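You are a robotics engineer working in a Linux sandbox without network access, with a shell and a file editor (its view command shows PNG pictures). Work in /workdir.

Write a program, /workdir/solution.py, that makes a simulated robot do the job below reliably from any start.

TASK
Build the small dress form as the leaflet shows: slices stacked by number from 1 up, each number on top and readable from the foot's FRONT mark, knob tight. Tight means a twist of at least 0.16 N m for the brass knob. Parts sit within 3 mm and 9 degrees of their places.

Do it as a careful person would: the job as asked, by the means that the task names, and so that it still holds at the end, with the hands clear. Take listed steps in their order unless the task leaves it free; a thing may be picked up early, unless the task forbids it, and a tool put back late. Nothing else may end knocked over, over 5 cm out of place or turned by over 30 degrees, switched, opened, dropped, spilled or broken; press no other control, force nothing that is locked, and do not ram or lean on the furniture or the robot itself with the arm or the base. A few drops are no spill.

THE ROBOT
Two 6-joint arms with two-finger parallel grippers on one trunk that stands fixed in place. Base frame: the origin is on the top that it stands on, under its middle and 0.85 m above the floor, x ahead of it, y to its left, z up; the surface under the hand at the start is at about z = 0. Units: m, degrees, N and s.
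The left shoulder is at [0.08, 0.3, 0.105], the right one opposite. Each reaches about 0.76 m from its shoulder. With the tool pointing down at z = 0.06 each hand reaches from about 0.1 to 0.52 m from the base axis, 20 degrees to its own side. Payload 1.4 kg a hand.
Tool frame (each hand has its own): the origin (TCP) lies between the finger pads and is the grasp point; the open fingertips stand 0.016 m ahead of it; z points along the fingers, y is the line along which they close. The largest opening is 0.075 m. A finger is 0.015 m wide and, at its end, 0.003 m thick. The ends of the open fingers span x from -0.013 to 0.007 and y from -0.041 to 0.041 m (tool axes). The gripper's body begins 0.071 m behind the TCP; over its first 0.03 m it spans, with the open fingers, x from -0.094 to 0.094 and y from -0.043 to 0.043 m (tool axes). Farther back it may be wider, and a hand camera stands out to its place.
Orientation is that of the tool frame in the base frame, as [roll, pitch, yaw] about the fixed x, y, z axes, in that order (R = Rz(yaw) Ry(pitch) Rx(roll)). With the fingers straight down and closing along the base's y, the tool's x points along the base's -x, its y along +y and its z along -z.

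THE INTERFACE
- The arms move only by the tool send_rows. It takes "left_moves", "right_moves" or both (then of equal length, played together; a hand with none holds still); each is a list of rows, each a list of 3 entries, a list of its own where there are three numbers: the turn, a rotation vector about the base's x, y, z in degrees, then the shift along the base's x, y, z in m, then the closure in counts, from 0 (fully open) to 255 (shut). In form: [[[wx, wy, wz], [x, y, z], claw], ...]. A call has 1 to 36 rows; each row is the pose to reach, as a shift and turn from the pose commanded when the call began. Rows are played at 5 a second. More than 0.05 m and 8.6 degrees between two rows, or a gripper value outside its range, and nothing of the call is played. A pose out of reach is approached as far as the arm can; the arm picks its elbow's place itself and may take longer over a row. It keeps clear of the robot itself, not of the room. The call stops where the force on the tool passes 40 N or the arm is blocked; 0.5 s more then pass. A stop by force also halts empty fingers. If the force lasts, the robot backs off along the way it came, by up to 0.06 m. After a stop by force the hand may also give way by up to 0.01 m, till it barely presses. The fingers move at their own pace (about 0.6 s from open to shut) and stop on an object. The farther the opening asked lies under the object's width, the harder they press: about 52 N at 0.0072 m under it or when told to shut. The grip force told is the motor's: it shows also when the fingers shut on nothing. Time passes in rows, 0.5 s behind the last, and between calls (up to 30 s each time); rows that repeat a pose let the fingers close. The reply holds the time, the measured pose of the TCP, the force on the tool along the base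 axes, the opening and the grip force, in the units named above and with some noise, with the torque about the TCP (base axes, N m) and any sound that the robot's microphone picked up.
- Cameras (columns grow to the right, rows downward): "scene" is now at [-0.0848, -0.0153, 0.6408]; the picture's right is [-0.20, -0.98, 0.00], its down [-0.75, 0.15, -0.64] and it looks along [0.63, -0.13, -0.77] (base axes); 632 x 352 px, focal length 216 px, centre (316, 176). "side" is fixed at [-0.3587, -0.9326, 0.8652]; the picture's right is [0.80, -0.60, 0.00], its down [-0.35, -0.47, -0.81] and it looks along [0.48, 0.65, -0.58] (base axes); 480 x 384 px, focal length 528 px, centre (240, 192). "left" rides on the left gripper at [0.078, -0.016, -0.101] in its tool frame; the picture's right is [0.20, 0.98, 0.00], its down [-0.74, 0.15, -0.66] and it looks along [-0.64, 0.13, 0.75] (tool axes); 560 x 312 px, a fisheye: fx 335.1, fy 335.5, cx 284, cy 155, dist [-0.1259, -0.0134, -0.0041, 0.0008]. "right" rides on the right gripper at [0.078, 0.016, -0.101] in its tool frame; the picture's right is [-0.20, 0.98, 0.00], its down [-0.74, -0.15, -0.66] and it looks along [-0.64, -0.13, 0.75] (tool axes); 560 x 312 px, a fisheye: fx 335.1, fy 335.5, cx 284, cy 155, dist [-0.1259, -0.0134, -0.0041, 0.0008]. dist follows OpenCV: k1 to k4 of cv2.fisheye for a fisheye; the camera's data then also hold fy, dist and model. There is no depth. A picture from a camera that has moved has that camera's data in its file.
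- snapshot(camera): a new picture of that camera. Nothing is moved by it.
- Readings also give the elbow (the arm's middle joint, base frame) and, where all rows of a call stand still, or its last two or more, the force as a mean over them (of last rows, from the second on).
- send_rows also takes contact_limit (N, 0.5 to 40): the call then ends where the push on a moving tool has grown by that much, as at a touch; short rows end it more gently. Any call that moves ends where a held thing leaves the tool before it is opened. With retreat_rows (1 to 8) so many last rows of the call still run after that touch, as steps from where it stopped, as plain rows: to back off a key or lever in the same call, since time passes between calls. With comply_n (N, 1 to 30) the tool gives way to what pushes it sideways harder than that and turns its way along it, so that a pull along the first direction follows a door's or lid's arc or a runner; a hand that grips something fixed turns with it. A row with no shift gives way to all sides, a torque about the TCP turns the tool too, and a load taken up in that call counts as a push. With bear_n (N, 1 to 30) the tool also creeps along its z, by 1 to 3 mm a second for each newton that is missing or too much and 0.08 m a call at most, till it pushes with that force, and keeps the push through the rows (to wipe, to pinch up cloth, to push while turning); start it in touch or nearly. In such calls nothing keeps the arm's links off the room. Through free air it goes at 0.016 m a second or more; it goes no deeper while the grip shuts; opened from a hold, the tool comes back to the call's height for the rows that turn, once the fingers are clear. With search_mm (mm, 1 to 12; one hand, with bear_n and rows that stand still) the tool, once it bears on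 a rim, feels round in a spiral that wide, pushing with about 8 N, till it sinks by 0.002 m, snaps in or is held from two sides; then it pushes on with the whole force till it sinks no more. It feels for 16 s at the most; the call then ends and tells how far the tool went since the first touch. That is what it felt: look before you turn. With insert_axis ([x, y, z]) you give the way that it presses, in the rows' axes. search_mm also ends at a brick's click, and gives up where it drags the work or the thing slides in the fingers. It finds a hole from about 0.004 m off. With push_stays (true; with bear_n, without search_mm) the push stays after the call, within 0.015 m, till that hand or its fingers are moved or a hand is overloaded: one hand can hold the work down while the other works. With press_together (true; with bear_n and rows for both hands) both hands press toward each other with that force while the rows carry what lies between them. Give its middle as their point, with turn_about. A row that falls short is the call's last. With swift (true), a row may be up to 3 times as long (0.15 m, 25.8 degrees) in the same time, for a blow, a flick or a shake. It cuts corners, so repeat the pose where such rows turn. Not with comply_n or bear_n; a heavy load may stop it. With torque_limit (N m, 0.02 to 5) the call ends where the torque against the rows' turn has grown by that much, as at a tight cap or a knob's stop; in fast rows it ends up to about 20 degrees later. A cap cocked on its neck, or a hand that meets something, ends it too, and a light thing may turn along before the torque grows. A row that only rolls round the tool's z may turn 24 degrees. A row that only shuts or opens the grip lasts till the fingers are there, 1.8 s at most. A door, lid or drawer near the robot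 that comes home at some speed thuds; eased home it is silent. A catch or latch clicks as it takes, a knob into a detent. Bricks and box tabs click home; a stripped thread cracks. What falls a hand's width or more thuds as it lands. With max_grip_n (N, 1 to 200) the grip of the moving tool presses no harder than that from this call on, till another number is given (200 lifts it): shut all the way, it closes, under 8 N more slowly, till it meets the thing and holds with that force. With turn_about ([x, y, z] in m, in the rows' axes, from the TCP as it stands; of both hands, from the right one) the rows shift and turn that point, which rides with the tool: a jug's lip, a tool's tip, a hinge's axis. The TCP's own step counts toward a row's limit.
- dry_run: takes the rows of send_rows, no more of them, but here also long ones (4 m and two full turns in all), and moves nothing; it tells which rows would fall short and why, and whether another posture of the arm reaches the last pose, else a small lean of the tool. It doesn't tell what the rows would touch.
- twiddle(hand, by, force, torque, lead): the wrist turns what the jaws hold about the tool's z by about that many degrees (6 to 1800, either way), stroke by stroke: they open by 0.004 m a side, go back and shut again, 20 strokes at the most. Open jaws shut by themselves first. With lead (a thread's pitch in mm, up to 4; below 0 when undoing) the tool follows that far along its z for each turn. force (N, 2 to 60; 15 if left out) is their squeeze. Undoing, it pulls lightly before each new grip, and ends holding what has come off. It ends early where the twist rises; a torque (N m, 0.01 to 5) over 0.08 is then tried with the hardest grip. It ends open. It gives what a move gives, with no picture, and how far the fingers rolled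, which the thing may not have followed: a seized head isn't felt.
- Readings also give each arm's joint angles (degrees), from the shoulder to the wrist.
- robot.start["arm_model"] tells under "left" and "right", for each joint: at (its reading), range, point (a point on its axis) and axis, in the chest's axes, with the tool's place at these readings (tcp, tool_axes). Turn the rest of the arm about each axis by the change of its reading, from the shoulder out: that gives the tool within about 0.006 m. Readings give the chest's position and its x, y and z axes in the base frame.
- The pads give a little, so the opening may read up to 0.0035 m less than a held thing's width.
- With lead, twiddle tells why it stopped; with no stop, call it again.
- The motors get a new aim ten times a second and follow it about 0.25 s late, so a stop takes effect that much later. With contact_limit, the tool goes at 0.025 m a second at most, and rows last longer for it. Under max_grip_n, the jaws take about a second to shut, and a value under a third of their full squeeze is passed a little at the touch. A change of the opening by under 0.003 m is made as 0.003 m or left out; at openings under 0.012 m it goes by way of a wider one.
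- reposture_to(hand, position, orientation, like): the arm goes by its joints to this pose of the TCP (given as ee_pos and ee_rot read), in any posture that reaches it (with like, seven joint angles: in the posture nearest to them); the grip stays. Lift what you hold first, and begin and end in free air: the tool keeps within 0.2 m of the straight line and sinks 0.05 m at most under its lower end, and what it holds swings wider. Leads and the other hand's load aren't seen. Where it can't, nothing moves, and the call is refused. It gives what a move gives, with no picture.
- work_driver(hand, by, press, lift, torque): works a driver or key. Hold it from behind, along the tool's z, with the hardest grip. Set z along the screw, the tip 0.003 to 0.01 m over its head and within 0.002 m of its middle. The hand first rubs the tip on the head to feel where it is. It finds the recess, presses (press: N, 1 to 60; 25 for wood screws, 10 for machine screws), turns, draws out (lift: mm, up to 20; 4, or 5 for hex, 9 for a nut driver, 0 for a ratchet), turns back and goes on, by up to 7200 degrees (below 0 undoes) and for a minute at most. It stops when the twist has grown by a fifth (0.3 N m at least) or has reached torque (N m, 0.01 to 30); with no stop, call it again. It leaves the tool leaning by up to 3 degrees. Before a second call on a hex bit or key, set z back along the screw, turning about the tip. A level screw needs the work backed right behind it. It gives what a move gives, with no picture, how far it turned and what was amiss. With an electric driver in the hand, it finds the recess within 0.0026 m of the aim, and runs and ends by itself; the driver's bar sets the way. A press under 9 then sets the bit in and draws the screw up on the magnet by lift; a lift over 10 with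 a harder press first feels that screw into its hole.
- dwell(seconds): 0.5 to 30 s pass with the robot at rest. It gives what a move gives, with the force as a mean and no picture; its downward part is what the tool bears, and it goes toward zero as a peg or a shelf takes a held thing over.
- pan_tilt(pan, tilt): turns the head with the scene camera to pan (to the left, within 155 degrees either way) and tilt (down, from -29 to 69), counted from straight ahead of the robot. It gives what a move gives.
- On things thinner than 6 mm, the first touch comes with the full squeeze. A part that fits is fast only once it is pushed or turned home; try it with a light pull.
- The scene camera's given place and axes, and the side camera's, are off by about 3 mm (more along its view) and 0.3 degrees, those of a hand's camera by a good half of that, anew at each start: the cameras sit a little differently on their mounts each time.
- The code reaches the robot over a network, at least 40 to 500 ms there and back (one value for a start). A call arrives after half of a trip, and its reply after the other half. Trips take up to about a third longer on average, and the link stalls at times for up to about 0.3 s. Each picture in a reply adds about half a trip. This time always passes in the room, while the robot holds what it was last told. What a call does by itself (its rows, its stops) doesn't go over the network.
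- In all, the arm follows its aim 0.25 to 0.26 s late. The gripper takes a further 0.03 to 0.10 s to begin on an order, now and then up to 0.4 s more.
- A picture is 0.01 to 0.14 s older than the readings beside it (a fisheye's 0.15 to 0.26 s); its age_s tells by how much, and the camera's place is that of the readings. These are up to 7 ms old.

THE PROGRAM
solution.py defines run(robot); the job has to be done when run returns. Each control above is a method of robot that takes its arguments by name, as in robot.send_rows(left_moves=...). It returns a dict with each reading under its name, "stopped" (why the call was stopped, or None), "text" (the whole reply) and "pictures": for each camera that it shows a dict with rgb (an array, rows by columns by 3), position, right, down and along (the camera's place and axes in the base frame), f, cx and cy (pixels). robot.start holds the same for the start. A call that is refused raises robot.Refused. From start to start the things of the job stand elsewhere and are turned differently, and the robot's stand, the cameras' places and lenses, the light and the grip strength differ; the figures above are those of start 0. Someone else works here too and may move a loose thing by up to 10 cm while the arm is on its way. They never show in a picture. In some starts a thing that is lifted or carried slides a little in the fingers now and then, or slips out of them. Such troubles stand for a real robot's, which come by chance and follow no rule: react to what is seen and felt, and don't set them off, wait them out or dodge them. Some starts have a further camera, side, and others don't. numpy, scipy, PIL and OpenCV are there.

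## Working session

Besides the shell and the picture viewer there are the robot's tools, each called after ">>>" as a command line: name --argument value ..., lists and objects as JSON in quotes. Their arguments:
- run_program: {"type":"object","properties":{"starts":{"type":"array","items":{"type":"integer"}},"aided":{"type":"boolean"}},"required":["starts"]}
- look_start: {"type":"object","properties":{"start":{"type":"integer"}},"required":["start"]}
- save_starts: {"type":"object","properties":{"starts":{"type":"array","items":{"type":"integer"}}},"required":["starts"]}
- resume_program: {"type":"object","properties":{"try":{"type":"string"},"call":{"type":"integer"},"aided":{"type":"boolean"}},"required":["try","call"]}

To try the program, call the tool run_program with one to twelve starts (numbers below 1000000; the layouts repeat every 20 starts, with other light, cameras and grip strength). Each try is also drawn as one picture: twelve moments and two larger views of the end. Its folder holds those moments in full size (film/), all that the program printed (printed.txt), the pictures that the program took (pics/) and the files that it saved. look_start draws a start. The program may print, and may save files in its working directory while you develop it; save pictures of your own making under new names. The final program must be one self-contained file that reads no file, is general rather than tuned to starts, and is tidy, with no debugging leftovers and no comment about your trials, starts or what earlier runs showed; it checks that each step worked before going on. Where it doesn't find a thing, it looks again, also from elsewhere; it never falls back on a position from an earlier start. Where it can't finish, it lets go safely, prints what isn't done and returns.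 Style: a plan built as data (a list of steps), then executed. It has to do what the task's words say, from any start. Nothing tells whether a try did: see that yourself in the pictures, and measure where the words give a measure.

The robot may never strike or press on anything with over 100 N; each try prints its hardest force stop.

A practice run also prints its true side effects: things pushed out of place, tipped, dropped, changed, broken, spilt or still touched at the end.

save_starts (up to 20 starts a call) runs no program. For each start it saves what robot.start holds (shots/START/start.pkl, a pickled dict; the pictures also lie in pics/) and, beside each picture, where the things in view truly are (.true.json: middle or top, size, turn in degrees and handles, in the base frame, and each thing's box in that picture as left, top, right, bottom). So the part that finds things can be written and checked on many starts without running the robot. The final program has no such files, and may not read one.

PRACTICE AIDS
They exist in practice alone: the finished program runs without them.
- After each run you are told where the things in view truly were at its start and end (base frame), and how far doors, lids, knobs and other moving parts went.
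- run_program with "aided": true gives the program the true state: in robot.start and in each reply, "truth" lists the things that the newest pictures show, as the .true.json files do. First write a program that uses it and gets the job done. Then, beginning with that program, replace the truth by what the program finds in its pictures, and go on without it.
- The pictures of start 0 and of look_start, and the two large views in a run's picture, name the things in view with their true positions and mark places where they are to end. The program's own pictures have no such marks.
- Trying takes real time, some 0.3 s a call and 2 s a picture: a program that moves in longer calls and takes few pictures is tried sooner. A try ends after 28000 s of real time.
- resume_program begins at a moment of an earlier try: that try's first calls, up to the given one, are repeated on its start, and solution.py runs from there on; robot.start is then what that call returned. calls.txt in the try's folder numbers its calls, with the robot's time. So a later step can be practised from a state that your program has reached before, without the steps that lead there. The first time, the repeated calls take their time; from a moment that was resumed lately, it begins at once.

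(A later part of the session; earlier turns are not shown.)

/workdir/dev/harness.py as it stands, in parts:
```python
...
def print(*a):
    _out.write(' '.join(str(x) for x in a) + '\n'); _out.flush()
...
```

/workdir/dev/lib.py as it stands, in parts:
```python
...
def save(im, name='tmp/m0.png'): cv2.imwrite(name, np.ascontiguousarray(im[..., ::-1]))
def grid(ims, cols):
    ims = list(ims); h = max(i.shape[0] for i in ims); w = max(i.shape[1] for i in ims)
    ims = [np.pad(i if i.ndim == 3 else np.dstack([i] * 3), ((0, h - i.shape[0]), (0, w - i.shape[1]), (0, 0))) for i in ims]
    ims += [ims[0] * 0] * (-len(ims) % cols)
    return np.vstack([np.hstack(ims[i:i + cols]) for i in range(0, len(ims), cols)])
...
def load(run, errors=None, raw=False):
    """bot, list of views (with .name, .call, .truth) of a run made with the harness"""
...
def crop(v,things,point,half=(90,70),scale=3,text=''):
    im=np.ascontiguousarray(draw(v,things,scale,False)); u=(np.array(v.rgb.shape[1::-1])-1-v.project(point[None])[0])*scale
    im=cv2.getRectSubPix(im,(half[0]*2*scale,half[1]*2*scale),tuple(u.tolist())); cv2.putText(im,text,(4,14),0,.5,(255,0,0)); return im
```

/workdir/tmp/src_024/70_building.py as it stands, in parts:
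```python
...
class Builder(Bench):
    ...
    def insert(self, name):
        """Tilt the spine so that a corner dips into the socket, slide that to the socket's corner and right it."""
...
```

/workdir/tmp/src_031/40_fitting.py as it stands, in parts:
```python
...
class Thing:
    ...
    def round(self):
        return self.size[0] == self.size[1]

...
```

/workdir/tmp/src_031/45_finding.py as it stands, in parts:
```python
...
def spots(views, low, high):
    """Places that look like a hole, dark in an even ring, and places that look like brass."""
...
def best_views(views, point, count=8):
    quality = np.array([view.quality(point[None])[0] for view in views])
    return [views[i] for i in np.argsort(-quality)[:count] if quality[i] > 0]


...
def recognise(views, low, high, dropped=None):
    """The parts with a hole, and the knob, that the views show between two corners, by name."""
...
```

```bash
cd /workdir; f(){ grep -v "checkpoint\|    trim\|    lower\|STEP\|TROUBLE" runs/031_start$1/out.txt | awk -v a=$2 -v b=$3 '{ if (match($1,/^#[0-9]+$/)) c=substr($1,2)+0; if (c>=a && c<=b) print }' | cut -c1-150; echo; }; f 414 228 277; f 414 410 460; f 415 355 450; f 401 335 365
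python - <<'E'
import sys; sys.path.insert(0,'dev')
from lib import *
ims=[]
for s,c,p in ((401,506,(409,2,6)),(405,353,(211,35,9)),(414,557,(200,78,6)),(417,418,(216,62,7)),(417,882,(215,38,17))):
    b,V=load('runs/031_start%d'%s); p=np.array(p)/1e3; vs=[v for v in V if v.call<=c][-3:]
    ims+=[crop(v,[],p,(75,55),2,'%d#%d'%(s,v.call)) for v in vs]
    holes,_=spots(vs,p[:2]-.05,p[:2]+.05); print(s,c,'holes',holes[:3]*1e3,{k:round(float(t.support),2) for k,t in recognise(vs,p[:2]-.05,p[:2]+.05).items()})
b,V=load('runs/031_start412'); p=np.array([.241,-.073,.034]); ims+=[crop(v,[],p,(75,55),2,'412#%d'%v.call) for v in best_views([v for v in V if 290<v.call<400],p,3)]
save(grid(ims,6))
E
```

```text
#228 relook knob 0.88 [149.67  32.42  23.34] -0.0 by [ 0.36  4.16 -0.83]
#228 carry slice 13 left merit 8.0 heading -91 lean -0 roll 0 to yaw -89
#231 relook slice 13 0.98 [389.81 282.7   20.07] -91.0 by [0.26 0.27 0.64]
#234 at slice 13 [-0.14  0.15  1.31]
#235 grip slice 13 0.0326 [ 0.27 -0.88  7.4 ]
#242 put slice 13 [ 1.09 -0.7   0.35]
#247 relook slice 13 0.48 [148.79  32.    32.73] -83.4 by [-1.97  0.28 -2.61]
#262 found {'slice 13': 0.72}
#269 inspect slice 13 [151.37  32.72  29.74] ['0.42 tilt 99', '0.34 tilt 86', '0.29 tilt 93', '0.45 tilt 82', '0.94 tilt 0']
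#273 relook slice 13 0.63 [149.52  31.57  31.26] -85.7 by [-1.3  -0.03 -4.13]
#276 at slice 13 [0.37 0.43 0.66]
#277 grip slice 13 0.0328 [-1.48  0.96  6.36]
DROP #278 slice 13 move 1 row 3 [152.28  26.44  85.19] lean 57
stack slice 13: the right arm was stopped

#411 relook knob 0.94 [150.29  33.62  23.21] 6.8 by [ 2.25  5.53 -1.03]
#411 carry slice 13 left merit -4.7 heading -64 lean 25 roll -0 to yaw -89
#414 relook slice 13 0.98 [175.82  67.67  10.87] -64.2 by [-0.44  1.5  -1.23]
#418 at slice 13 [0.39 0.17 0.49]
#419 grip slice 13 0.0326 [ 0.23 -1.31  8.62]
#425 put slice 13 [-0.69 -0.65 -0.98]
#430 relook slice 13 0.52 [149.46  33.21  28.28] -85.1 by [-0.13  0.24 -6.93]
#445 found {'slice 13': 0.64}
#452 inspect slice 13 [150.67  32.    28.77] ['0.31 tilt 91', '0.32 tilt 85', '0.39 tilt 86', '0.46 tilt 83', '0.95 tilt 0']
#456 relook slice 13 0.49 [149.01  32.32  28.31] -85.2 by [-0.65  0.92 -7.61]

#355 miss [ 0.93 -0.79  0.  ] top [ 0.76 -3.54] 1.00 0.83 0.84 [2.32 1.57 0.65]
#355 spine
#365    seat 0.9
#372 relook knob 0.83 [151.11  28.89  24.74] -0.0 by [ 0.03 -1.47  0.54]
#372 carry hem right merit 8.0 heading -90 lean -0 roll -0 to yaw -92
#376 relook hem 0.98 [ 304.42 -347.56   14.77] 89.6 by [ 0.5   0.02 -1.98]
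#381 at hem [0.85 0.32 6.71]
stack hem: the fingers did not get around the hem
#389 relook knob 0.80 [150.62  30.08  24.45] 0.0 by [-0.49  1.19 -0.29]
#389 pull out hem plain -7.0 [8.0, 0.8, 8.0, 6.1] -90.40240750811807
#392 relook hem 0.14 [ 306.54 -341.1    23.83] 90.3 by [2.12 6.45 9.06]
#405 found {'slice 11': 0.97, 'hem': 0.86, 'slice 9': 0.85, 'neck': 0.84, 'slice 5': 0.83, 'slice 2': 0.64}
#408 relook knob 0.80 [151.72  28.94  24.39] -0.0 by [ 1.1  -1.14 -0.06]
#408 pull out hem plain -7.0 [1.4, 1.4, 8.0, 8.0] -12.232816531114167
#411 relook hem 1.00 [ 370.49 -356.13   13.86] 78.3 by [ 1.65 -0.63 -1.99]
#414 at hem [ 0.02 -1.05  0.51]
#415 grip hem 0.0401 [  3.94 -25.85  12.05]
#422 put hem [ 0.04 -1.08 -2.91]
#436 found {'neck': 0.81, 'hem': 0.79, 'slice 2': 0.71, 'slice 5': 0.67, 'slice 12': 0.52}
#442 inspect hem [ 310.14 -360.77   11.35] ['0.23 tilt 90', '0.24 tilt 91', '0.32 tilt 93', '0.24 tilt 89', '0.99 tilt 0']
#445 relook knob 0.77 [150.78  29.1   24.  ] -0.0 by [-0.94  0.16 -0.39]
#445 carry hem right merit 8.0 heading -102 lean 0 roll -0 to yaw -92
#449 relook hem 0.98 [ 310.33 -361.94   14.71] 78.0 by [ 0.07 -1.13 -1.91]

#340 seated? hem 0.39 [-0.82  3.07 -1.91]
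#354 found {'hem': 0.82, 'foot': 0.51, 'column': 0.51}
#358 relook hem 0.90 [148.89  35.02  31.02] 92.8 by [ 0.56  0.14 -2.52]
#361 at hem [ 0.34 -0.47  0.58]
#362 grip hem 0.0575 [0.43 0.18 8.84]
#365 gauge hem 0.81 [0.06 0.08 1.37]

401 506 holes [[413.   0.  10.]
 [413.  14.  37.]
 [457. -30.  55.]] {'slice 9': 0.52}
405 353 holes [[209.  35.  10.]
 [205.  83.  55.]
 [253. -15.  28.]] {'slice 13': 0.62}
414 557 holes [[198.  78.  10.]
 [218. 126.  55.]
 [184. 126.  55.]] {'slice 6': 0.9, 'knob': 0.82}
417 418 holes [[214.  62.  10.]
 [234. 110.  55.]] {}
417 882 holes [[217.  38.  19.]
 [175.  48.  55.]
 [191.  72.  55.]] {}
```

View /workdir/tmp/m0.png

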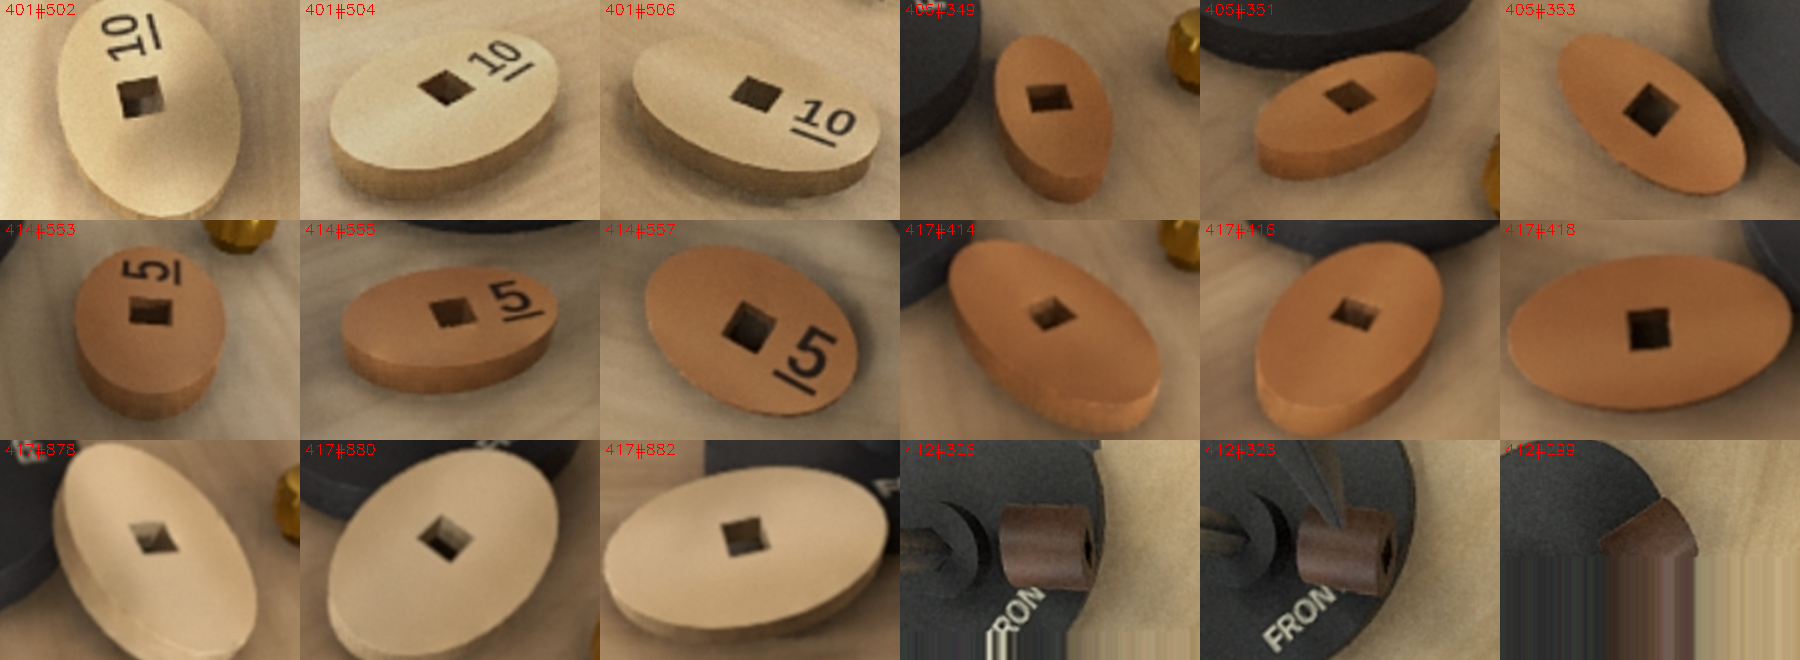

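```bash
cd /workdir; wc -l src/*.py; cat src/40_fitting.py
```

```text
  124 src/10_geometry.py
  316 src/20_arm.py
  107 src/30_calibration.py
  274 src/40_fitting.py
  167 src/45_finding.py
  147 src/50_planning.py
  348 src/60_handling.py
  418 src/70_building.py
   37 src/80_plan.py
 1938 total


# ---------------------------------------------------------------- shapes, and fitting them to edges

HOLE = 0.0125
STUD = 0.0145
QUARTERS = yawed(np.arange(4) * 90.0)

# How far a fit may shift (m) and turn (radians) a thing about the base's axes.
UPRIGHT = [0.01, 0.01, 0.004, 0, 0, 0.2]
ANY_WAY = [0.01, 0.01, 0.01, 0.15, 0.15, 0.2]


def rim(length, width, centre, eye):
    """Points on a level ellipse, its directions there, and how far the wall under them faces the eye."""
    angle = np.linspace(0, 2 * np.pi, 40, endpoint=False)
    points = np.c_[length * np.cos(angle), width * np.sin(angle), 0 * angle] / 2 + centre
    along = unit(np.c_[-length * np.sin(angle), width * np.cos(angle), 0 * angle])
    return points, along, (np.cross(along, UP) * unit(eye - points)).sum(1)


def flanks(points, facing, depths):
    """The two upright edges under a rim at which its wall turns away from the eye."""
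    turning = np.flatnonzero((facing > 0) != np.roll(facing > 0, 1))
    turning -= np.abs(facing[turning - 1]) < np.abs(facing[turning])
    lines = (points[turning, None] - np.array(depths)[:, None] * UP).reshape(-1, 3)
    return lines, np.tile(UP, (len(lines), 1)), np.full(len(lines), facing.max() > 0.5)


class Thing:
    """An oval or round disc with a square hole. p is the middle of the hole's top, x the long axis.

    The disc's own middle lies bulge along y from the hole and its top boss under the hole's; mark is
    where its lettering is.
    """

    face_down = False

    def __init__(self, name, size, bulge=0.0, boss=0.0, mark=None, weight=0.2):
        self.name, self.size, self.bulge, self.boss, self.mark = name, np.array(size), bulge, boss, mark
        self.weight = weight
        self.p, self.R = np.zeros(3), np.eye(3)

    def at(self, p, R):
        other = copy.copy(self)
        other.p, other.R = p, R
        return other

    def moved(self, p, R):
        """A copy turned by R and then shifted by p."""
        return self.at(p + R @ self.p, R @ self.R)

    def changed(self, step):
        return self.at(self.p + step[:3], turn(step[3:]) @ self.R)

    def middle(self):
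        return self.p + self.R @ [0, self.bulge, -self.boss - self.size[2] / 2]

    def bottom(self):
        return self.p - self.R[:, 2] * (self.boss + self.size[2])

    def round(self):
        return self.size[0] == self.size[1]

    def period(self):
        """The least turn about its axis after which the thing is the same again."""
        return 90.0 if self.round() else 360.0 if self.mark else 180.0

    def tilt(self):
        return np.degrees(np.arccos(min(self.R[2, 2], 1)))

    def tall(self):
        return self.size[2] > 0.015

    def fallen(self):
        return self.tilt() > 50

    def gape(self):
        """How wide the fingers open around the thing."""
        return min(self.size[1] + 0.018 + self.size[2] * np.sin(np.radians(self.tilt())) / 2, OPEN)

    def ways_to_grasp(self):
        """The headings, leans and depths, in its own axes, at which the fingers may take the thing."""
        return (np.arange(0, 360, 10 if self.round() else 180),
                np.outer([1, -1], [48, 60, 72, 90, 110, 125, 140]) if self.fallen() else [0, 15, 25, 33, 42, -15, -28],
                [0.016, 0.011, 0.007] if self.tall() else [self.size[2] - 0.002])

    def upright_at(self, lean):
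        """The lean at which a hand stands the thing upright, if it took it at a lean in the thing's axes."""
        return wrap(lean, 180)      # either end of a ring may be up

    def walls(self):
        return [Wall(self, quarter) for quarter in QUARTERS]

    def balls(self):
        """Balls (x, y, z, radius) in a row that cover the thing."""
        length, width, height = self.size
        row = np.linspace(-1, 1, 3)[:, None] * self.R[:, 0] * (length - width) / 2
        return np.c_[self.middle() + row, np.full(3, width / 2)]

    def posts(self):
        """Upright cylinders (x, y, radius, top) that cover the thing."""
        balls, tilt = self.balls(), np.radians(self.tilt())
        return np.c_[balls[:, [0, 1, 3]], balls[:, 2] + balls[:, 3] * np.sin(tilt) + self.size[2] / 2 * np.cos(tilt)]

    def edges(self, eye):
        """Groups of points on edges, the edges' directions and which of them show, in the thing's axes."""
        points, along, facing = rim(*self.size[:2], [0, self.bulge, -self.boss], eye)
        return Hole.edges(self, eye) + [(points, along, (facing > 0.15) | (unit(eye)[2] > 0.06)),
                                        (points - self.size[2] * UP, along, (facing > 0.15) | (unit(eye)[2] < -0.2)),
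                                        flanks(points, facing, np.arange(0.002, self.size[2] - 0.001, 0.001))]

    def outline(self, eye):
        points, ways, shown = map(np.concatenate, zip(*self.edges((eye - self.p) @ self.R)))
        return self.p + points @ self.R.T, ways @ self.R.T, shown


class Hole(Thing):
    """The mouth of a square hole alone."""

    def edges(self, eye):
        side = np.c_[np.full(4, 0.5), np.linspace(-0.3, 0.3, 4), np.zeros(4)] * HOLE
        return [(side @ quarter.T, np.tile(quarter[:, 1], (4, 1)), np.full(4, unit(eye)[2] > 0.2 and not self.fallen()))
                for quarter in QUARTERS]


class Wall(Thing):
    """What lies between a part's hole and its rim on one side, for a pinch with the corner of one fingertip in the hole."""

    def __init__(self, part, quarter):
        outer = np.abs(quarter[:, 1]) @ part.size / 2 + quarter[1, 1] * part.bulge
        super().__init__(part.name, [HOLE, outer - HOLE / 2, part.size[2]], outer / 2 + HOLE / 4)
        self.p, self.R, self.whole = part.p, part.R @ quarter, part.at(np.zeros(3), quarter.T)

    def balls(self):
        return self.whole.moved(self.p, self.R).balls()

    def gape(self):
        return self.size[1] + 0.009

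    def ways_to_grasp(self):
        return [0, 180], [42, 47], [0.0055]


class Block(Thing):
    """A square block."""

    def edges(self, eye):
        side = np.c_[np.full(8, 0.5), np.linspace(-0.4, 0.4, 8), np.zeros(8)] * self.size
        down = np.linspace(0.1, 0.7, 8)[:, None] * self.size * -UP
        top = [(side @ quarter.T, np.tile(quarter[:, 1], (8, 1)), np.full(8, True)) for quarter in QUARTERS]
        return top + [(corner + down, np.tile(UP, (8, 1)), np.full(8, (corner * (eye - corner) > 0).sum() == 1))
                      for corner in QUARTERS @ (self.size * [0.5, 0.5, 0])]

    def balls(self):
        corners = self.middle() + QUARTERS @ (self.size * [1, 1, 0] / 3) @ self.R.T
        return np.c_[np.vstack([self.middle(), corners]), self.size[0] * np.array([0.5, 0.2, 0.2, 0.2, 0.2])]


class Knob(Thing):
    """A fluted drum with a narrower flat top, on a narrower hub."""

    def period(self):
        return 1.0

    def upright_at(self, lean):
        return lean

    def walls(self):
        return []

    def edges(self, eye):
        top, along, _ = rim(0.024, 0.024, 0, eye)
        drum, _, facing = rim(0.029, 0.029, 0, eye)
        hub, _, hub_facing = rim(0.0195, 0.0195, -0.0235 * UP, eye)
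        edges = [(top, along, np.full(len(top), eye[2] > 0)), (drum - 0.003 * UP, along, np.abs(facing + 0.05) < 0.2),
                 (drum - 0.016 * UP, along, (facing > 0.15) | (unit(eye)[2] < -0.7)), flanks(drum, facing, np.arange(0.005, 0.016, 0.001))]
        if unit(eye)[2] < 0.4:
            edges += [(hub, along, (hub_facing > 0.15) | (unit(eye)[2] < -0.3)), flanks(hub, hub_facing, np.arange(-0.005, 0, 0.0005))]
        return edges


class Spine(Thing):
    """The square rod. p is the middle of its shoulder, on which the stud stands; bare is how much of it
    shows, and parts are what it carries, placed in its own axes."""

    bare, parts = 0.2, ()

    def topmost(self):
        """A copy of which little more than the stud shows."""
        top = self.at(self.p, self.R)
        top.bare = 0.03
        return top

    def balls(self):
        return np.c_[self.p + np.linspace(STUD, -self.size[2], 14)[:, None] * self.R[:, 2], np.full(14, 0.012)]

    def posts(self):
        return np.array([[self.p[0], self.p[1], 0.01, self.p[2] + STUD]])

    def edges(self, eye):
        down = np.arange(0.004, self.bare, 0.004)[:, None] * -UP
        rod = [(corner + down, np.tile(UP, (len(down), 1)), np.full(len(down), (corner * (eye - corner) > 0).sum() == 1))
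               for corner in QUARTERS @ (self.size * [0.5, 0.5, 0])]
        tip, along, facing = rim(0.0055, 0.0055, STUD * UP, eye)
        stud = [flanks(tip, facing, np.arange(0.001, 0.013, 0.001)), (tip, along, facing < -0.93)]
        side = np.c_[np.full(6, 0.5), np.linspace(-0.35, 0.35, 6), np.full(6, -1.0)] * self.size
        end = [(side @ quarter.T, np.tile(quarter[:, 1], (6, 1)), np.full(6, self.bare > 0.25 and unit(eye) @ quarter[:, 0] > 0.2))
               for quarter in QUARTERS]
        return rod + stud + end + [part.outline(eye) for part in self.parts[-2:]]


def edge_near(view, pixels, normals, reach):
    """Offset along each normal of the clearest edge within reach pixels, and its contrast."""
    offsets = np.arange(-reach - 1.5, reach + 1.6, 0.5)
    lines = pixels[:, None] + offsets[:, None] * normals[:, None]
    aside = normals[:, None, ::-1] * [1, -1]
    profile = sum(view.sample(lines + shift * aside) for shift in (-1, 0, 1)) / 3
    contrast = np.linalg.norm(profile[:, 4:] - profile[:, :-4], axis=2)
    offsets = offsets[2:-2]
    peak = (contrast[:, 1:-1] >= contrast[:, :-2]) & (contrast[:, 1:-1] >= contrast[:, 2:])
    best = (peak * np.sqrt(contrast[:, 1:-1]) * np.exp(-0.5 * (offsets[1:-1] / reach) ** 2)).argmax(1) + 1
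    before, at, after = (contrast[np.arange(len(best)), best + i] for i in (-1, 0, 1))
    fine = 0.25 * (after - before) / np.maximum(2 * at - before - after, 1e-6)
    return offsets[best] + np.clip(fine, -0.25, 0.25), at * peak.any(1)


def compare(thing, views, reach):
    """For each point of a thing's outline in the views: the pixels to the nearest edge, that edge's
    contrast, and by how many pixels the point follows each shift and turn of the thing."""
    rows = [np.zeros((0, 8))]
    for view in views:
        points, ways, shown = thing.outline(view.p)
        shown &= view.sees(points)
        if shown.sum() >= 8:
            points, ways = points[shown], ways[shown]
            pixels = view.project(points)
            rates = (view.project(points[:, None] + 1e-5 * np.eye(3)) - pixels[:, None]) / 1e-5
            normals = unit(np.einsum("ni,nij->nj", ways, rates))[:, ::-1] * [1, -1]
            by_shift = np.einsum("nij,nj->ni", rates, normals)
            rows.append(np.c_[(*edge_near(view, pixels, normals, reach), by_shift, np.cross(points - thing.p, by_shift))])
    rows = np.vstack(rows)
    return rows[:, 0], rows[:, 1], rows[:, 2:]


def fit(thing, views, spread, reaches=(6, 4, 3, 2, 2)):
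    """A copy of a thing moved onto its edges in the views, with the share of its outline that they support."""
    spread, total = np.maximum(spread, 1e-7), np.zeros(6)
    for reach in reaches:
        miss, contrast, slope = compare(thing.changed(total), views, reach)
        step = np.zeros(6)
        for scale in reach * np.array([1, 0.5, 0.3, 0.2]):
            weight = np.minimum(contrast / 25, 1) / (1 + ((miss - slope @ step) / scale) ** 2) / 0.5 ** 2
            step = np.linalg.solve(slope.T @ (weight[:, None] * slope) + np.diag(spread ** -2),
                                   slope.T @ (weight * miss) - total / spread ** 2)
        total += step
    fitted = thing.changed(total)
    fitted.support = np.sum((np.abs(miss - slope @ step) < 0.9) & (contrast > 8)) / max(len(miss), 14)
    return fitted


def locate(thing, view, spread, asides=range(-8, 9, 2), ups=(-3, 0, 3)):
    """The best fit in one view of a thing that may be so many millimetres to the side or higher."""
    across = unit(np.cross(thing.p - view.p, UP))
    starts = [thing.changed(np.r_[aside * across + up * UP, 0, 0, 0] / 1e3) for aside, up in zip(*combinations(asides, ups))]
    scale = (np.abs(asides).max() * np.array([1, 1, 0]) + np.abs(ups).max() * UP + 2) / 1e3
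    return max((fit(start, [view], spread, (4, 3, 2, 2)) for start in starts),
               key=lambda guess: guess.support - 0.1 * np.sum(((guess.p - thing.p) / scale) ** 2))


def triangulated(views, point, offsets):
    """An offset near a point, from what each view tells of it across its line of sight."""
    across = np.array([np.eye(3) - np.outer(ray, ray) for ray in unit(point - np.array([view.p for view in views]))])
    return np.linalg.solve(across.sum(0) + 1e-3 * np.eye(3), np.einsum("nij,nj->i", across, offsets))
```

```bash
cd /workdir; cat src/45_finding.py
```

```text
# ---------------------------------------------------------------- finding the parts

# Length, width and bulge of the slices in mm, from number 1 up.
SLICES = [(90, 58, 1), (87, 56, 2), (82, 54, 2), (75, 50, 1), (69, 46, 0), (62, 42, 0), (65, 49, -1),
          (72, 53, -2), (78, 58, -4), (80, 54, -2), (86, 48, 0), (94, 42, 1), (68, 34, 1)]
FOOT = Thing("foot", [0.156, 0.116, 0.018], boss=0.018, mark=[0, -0.038])
SPINE = Spine("spine", [0.012, 0.012, 0.253], weight=1.4)
BLOCK = Block("block", [0.032, 0.032, 0.048])       # in which the spine stands at first
KNOB = Knob("knob", [0.029, 0.029, 0.0235], weight=0.9)
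STACK = [Thing("column", [0.032, 0.032, 0.030]), Thing("hem", [0.096, 0.059, 0.009]),
         *[Thing("slice %d" % (i + 1), [length / 1e3, width / 1e3, 0.012], bulge / 1e3, mark=[0.017, 0])
           for i, (length, width, bulge) in enumerate(SLICES)],
         Thing("neck", [0.026, 0.026, 0.020]), Thing("cap", [0.033, 0.033, 0.009])]
LOOSE = {part.name: part for part in STACK + [KNOB]}
MAT = 0.008
PITCH = 0.002
BLANK = 0.04        # less fine detail than this is no lettering


def level_grid(low, high, pitch, z):
    xs, ys = (np.arange(a, b, pitch) for a, b in zip(low, high))
    return np.stack(np.broadcast_arrays(xs[:, None], ys, z), -1)


def mosaic(views, points):
    """Logarithms of the colours on a grid of points, from the views that see them best; and where any does."""
    total, weights = 0, 1e-9
    for view in views:
        weight = view.quality(points)[..., None] ** 2
        total = total + weight * np.log(view.sample(view.project(points)) + 8)
        weights = weights + weight
    return (total / weights).astype(np.float32), cv2.erode(weights[..., 0], np.ones((13, 13))) > 1e-4


def ring_mean(image, inner, outer):
    radius = np.hypot(*np.mgrid[-8:9, -8:9]) * PITCH
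    ring = (radius >= inner) & (radius <= outer)
    return cv2.filter2D(image, -1, ring / ring.sum())


def peaks(scores, grids, least, most):
    """The points of level grids at which the scores peak, the highest first."""
    scores, grids = np.array(scores), np.array(grids)
    best = scores.max(0)
    i, j = np.nonzero((best == cv2.dilate(best, np.ones((9, 9)))) & (best > least))
    return grids[scores.argmax(0)[i, j], i, j][np.argsort(-best[i, j])[:most]]


def spots(views, low, high):
    """Places that look like a hole, dark in an even ring, and places that look like brass."""
    grids, holes, brass = [level_grid(low, high, PITCH, z) for z in np.arange(0.01, 0.06, 0.009)], [], []
    for grid in grids:
        colour, seen = mosaic(views, grid)
        grey = colour.mean(2)
        around = ring_mean(grey, 0.0095, 0.012)
        uneven = np.sqrt(np.maximum(ring_mean(grey ** 2, 0.0095, 0.012) - around ** 2, 0))
        holes.append(seen * (around - uneven - ring_mean(grey, 0, 0.005)))
        brass.append(seen * ring_mean(colour @ np.float32([-0.5, 1.5, -1]), 0, 0.014))
    return peaks(holes, grids, 0.3, 45), peaks(brass[1:3], grids[1:3], 0.4, 3)


def best_views(views, point, count=8):
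    quality = np.array([view.quality(point[None])[0] for view in views])
    return [views[i] for i in np.argsort(-quality)[:count] if quality[i] > 0]


def lettering(thing, views):
    """How much fine detail there is where the thing's lettering should be."""
    patch = level_grid(np.subtract(thing.mark, 0.008), np.add(thing.mark, 0.008), 0.001, -thing.boss)
    grey = mosaic(views, thing.p + patch @ thing.R.T)[0].mean(2)
    return (grey - cv2.blur(grey, (7, 7))).std()


def readable(thing, views):
    """A thing, turned end for end if its lettering is on the other side."""
    ways = [thing, thing.at(thing.p, thing.R @ QUARTERS[2])]
    return max(ways, key=lambda way: lettering(way, views)) if thing.mark else thing


def support_of(thing, views):
    miss, contrast, _ = compare(thing, views, 3)
    return np.sum(np.exp(-0.25 * miss ** 2) * (contrast > 8)) / max(len(miss), 14)


def parts_around(hole, views, dropped):
    """The parts whose outlines best go with a hole, fitted. Rings and a dropped part may lean steeply."""
    axes = (yawed(yaw_of(hole.R)) if hole.tilt() < 9 else hole.R) @ QUARTERS
    guesses = [part.at(hole.p, R) for part in [FOOT] + STACK for R in axes[:4 if part.bulge else 2]]
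    guesses = [guess for guess in guesses
               if -0.008 < guess.bottom()[2] < 0.036 and (guess.round() or guess.tilt() < 20 or guess.name == dropped)]
    guesses.sort(key=lambda guess: -support_of(guess, views[:4]))
    spread = UPRIGHT if hole.tilt() < 4 else ANY_WAY
    return [fit(readable(guess, views), views, spread, (4, 3, 2, 2)) for guess in guesses[:4]]


def standing_out(views, low, high, z):
    """Places at a height, a finger's width apart, near which the colour is uneven."""
    grid = level_grid(low, high, PITCH, z)
    colour, seen = mosaic(views, grid)
    contrast = np.linalg.norm(cv2.GaussianBlur(colour, None, 2) - cv2.GaussianBlur(colour, None, 7), axis=2)
    return grid[::7, ::7][cv2.dilate(seen * contrast, np.ones((7, 7)))[::7, ::7] > 0.07]


def tumbled(part, views, spot):
    """The best fit around a spot of a part that lies on its side or, if it is the knob, on its head."""
    ways = [*yawed(np.arange(0, 180, 30.0)) @ turn([np.pi / 2, 0, 0])]
    if part.name == "knob":
        ways += [QUARTERS[2] @ R for R in ways] + [turn([np.pi, 0, 0])]
    spot, views = np.r_[spot[:2], MAT / 2 + part.size[1] / 2], best_views(views, spot, 3)
    fits = [fit(part.at(spot - R @ part.middle(), R), views, [0.01, 0.01, 0.003, 0.02, 0.02, 0.3], (11, 7, 4, 2)) for R in ways]
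    return judged(max(fits, key=lambda guess: guess.support), views)


def judged(thing, views):
    """A thing with the support that it has in one view at a time, where errors of calibration do not count."""
    supports = [fit(thing, [view], [0.0015] * 3 + [0.02] * 3, (3, 2)).support for view in views]
    thing.support = sum(supports) / max(len(views), 2)
    return thing


def recognise(views, low, high, dropped=None):
    """The parts with a hole, and the knob, that the views show between two corners, by name."""
    (holes, brass), fits = spots(views, low, high), []
    for spot in holes:
        near = best_views(views, spot)
        hole = max((fit(Hole("hole", [HOLE] * 3).at(spot, yawed(yaw)), near, ANY_WAY) for yaw in (0.0, 30.0, 60.0)),
                   key=lambda hole: hole.support)
        if hole.support > 0.4:
            fits += parts_around(hole, near, dropped)
    for spot in brass:
        fits += [fit(KNOB.at(spot * [1, 1, 0] + z * UP, np.eye(3)), best_views(views, spot), UPRIGHT, (8, 6, 4, 3, 2, 2))
                 for z in (0.024, 0.032)]
    found = {}
    for part in sorted(fits, key=lambda part: -part.support):
        taken = any(np.linalg.norm(part.p - other.p) < 0.015 for other in found.values())
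        if part.support > 0.5 and part.name not in found and not taken:
            found[part.name] = part
    return found


def find_spine(views, low, high):
    """The spine standing between two corners: even between two upright edges, from wherever it is seen."""
    grid, total, weights = level_grid(low, high, 0.003, 0.0), 0, 12
    axis = grid[..., None, :] + np.linspace(0.06, 0.16, 6)[:, None] * UP
    for view in views:
        across = unit(np.cross(axis - view.p, UP))
        colours = [view.sample(view.project(axis + aside * across).reshape(len(grid), -1, 2)).reshape(axis.shape)
                   for aside in (-0.011, -0.0035, 0.0035, 0.011)]
        left, within, right = np.sqrt(np.linalg.norm(np.diff(colours, axis=0), axis=-1))
        seen = view.sees(axis)
        total, weights = total + (seen * (np.minimum(left, right) - within)).sum(2), weights + seen.sum(2)
    guesses = [SPINE.at(spot + (MAT + SPINE.size[2]) * UP, yawed(yaw))
               for spot in peaks([total / weights], [grid], 0, 4) for yaw in (0.0, 30.0, 60.0)]
    fits = [fit(guess, views, [0.005, 0.005, 0, 0.005, 0.005, 0.2]) for guess in guesses]
    return max((spine for spine in fits if spine.support > 0.65), key=lambda spine: spine.support, default=None)


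def block_under(spine, views):
    """The block in which the spine stands; its wide faces tell best how both are turned."""
    top = np.r_[spine.p[:2], BLOCK.size[2]]
    fits = [fit(BLOCK.at(top, yawed(yaw_of(spine.R) + off)), best_views(views, top), [0.003, 0.003, 0.003, 0, 0, 0.2])
            for off in (0, 15, -15)]
    best = max(fits, key=lambda block: block.support)
    note("block", "%.2f" % best.support, yaw_of(best.R), yaw_of(spine.R))
    return BLOCK.at(top, best.R if best.support > 0.5 else yawed(yaw_of(spine.R)))
```

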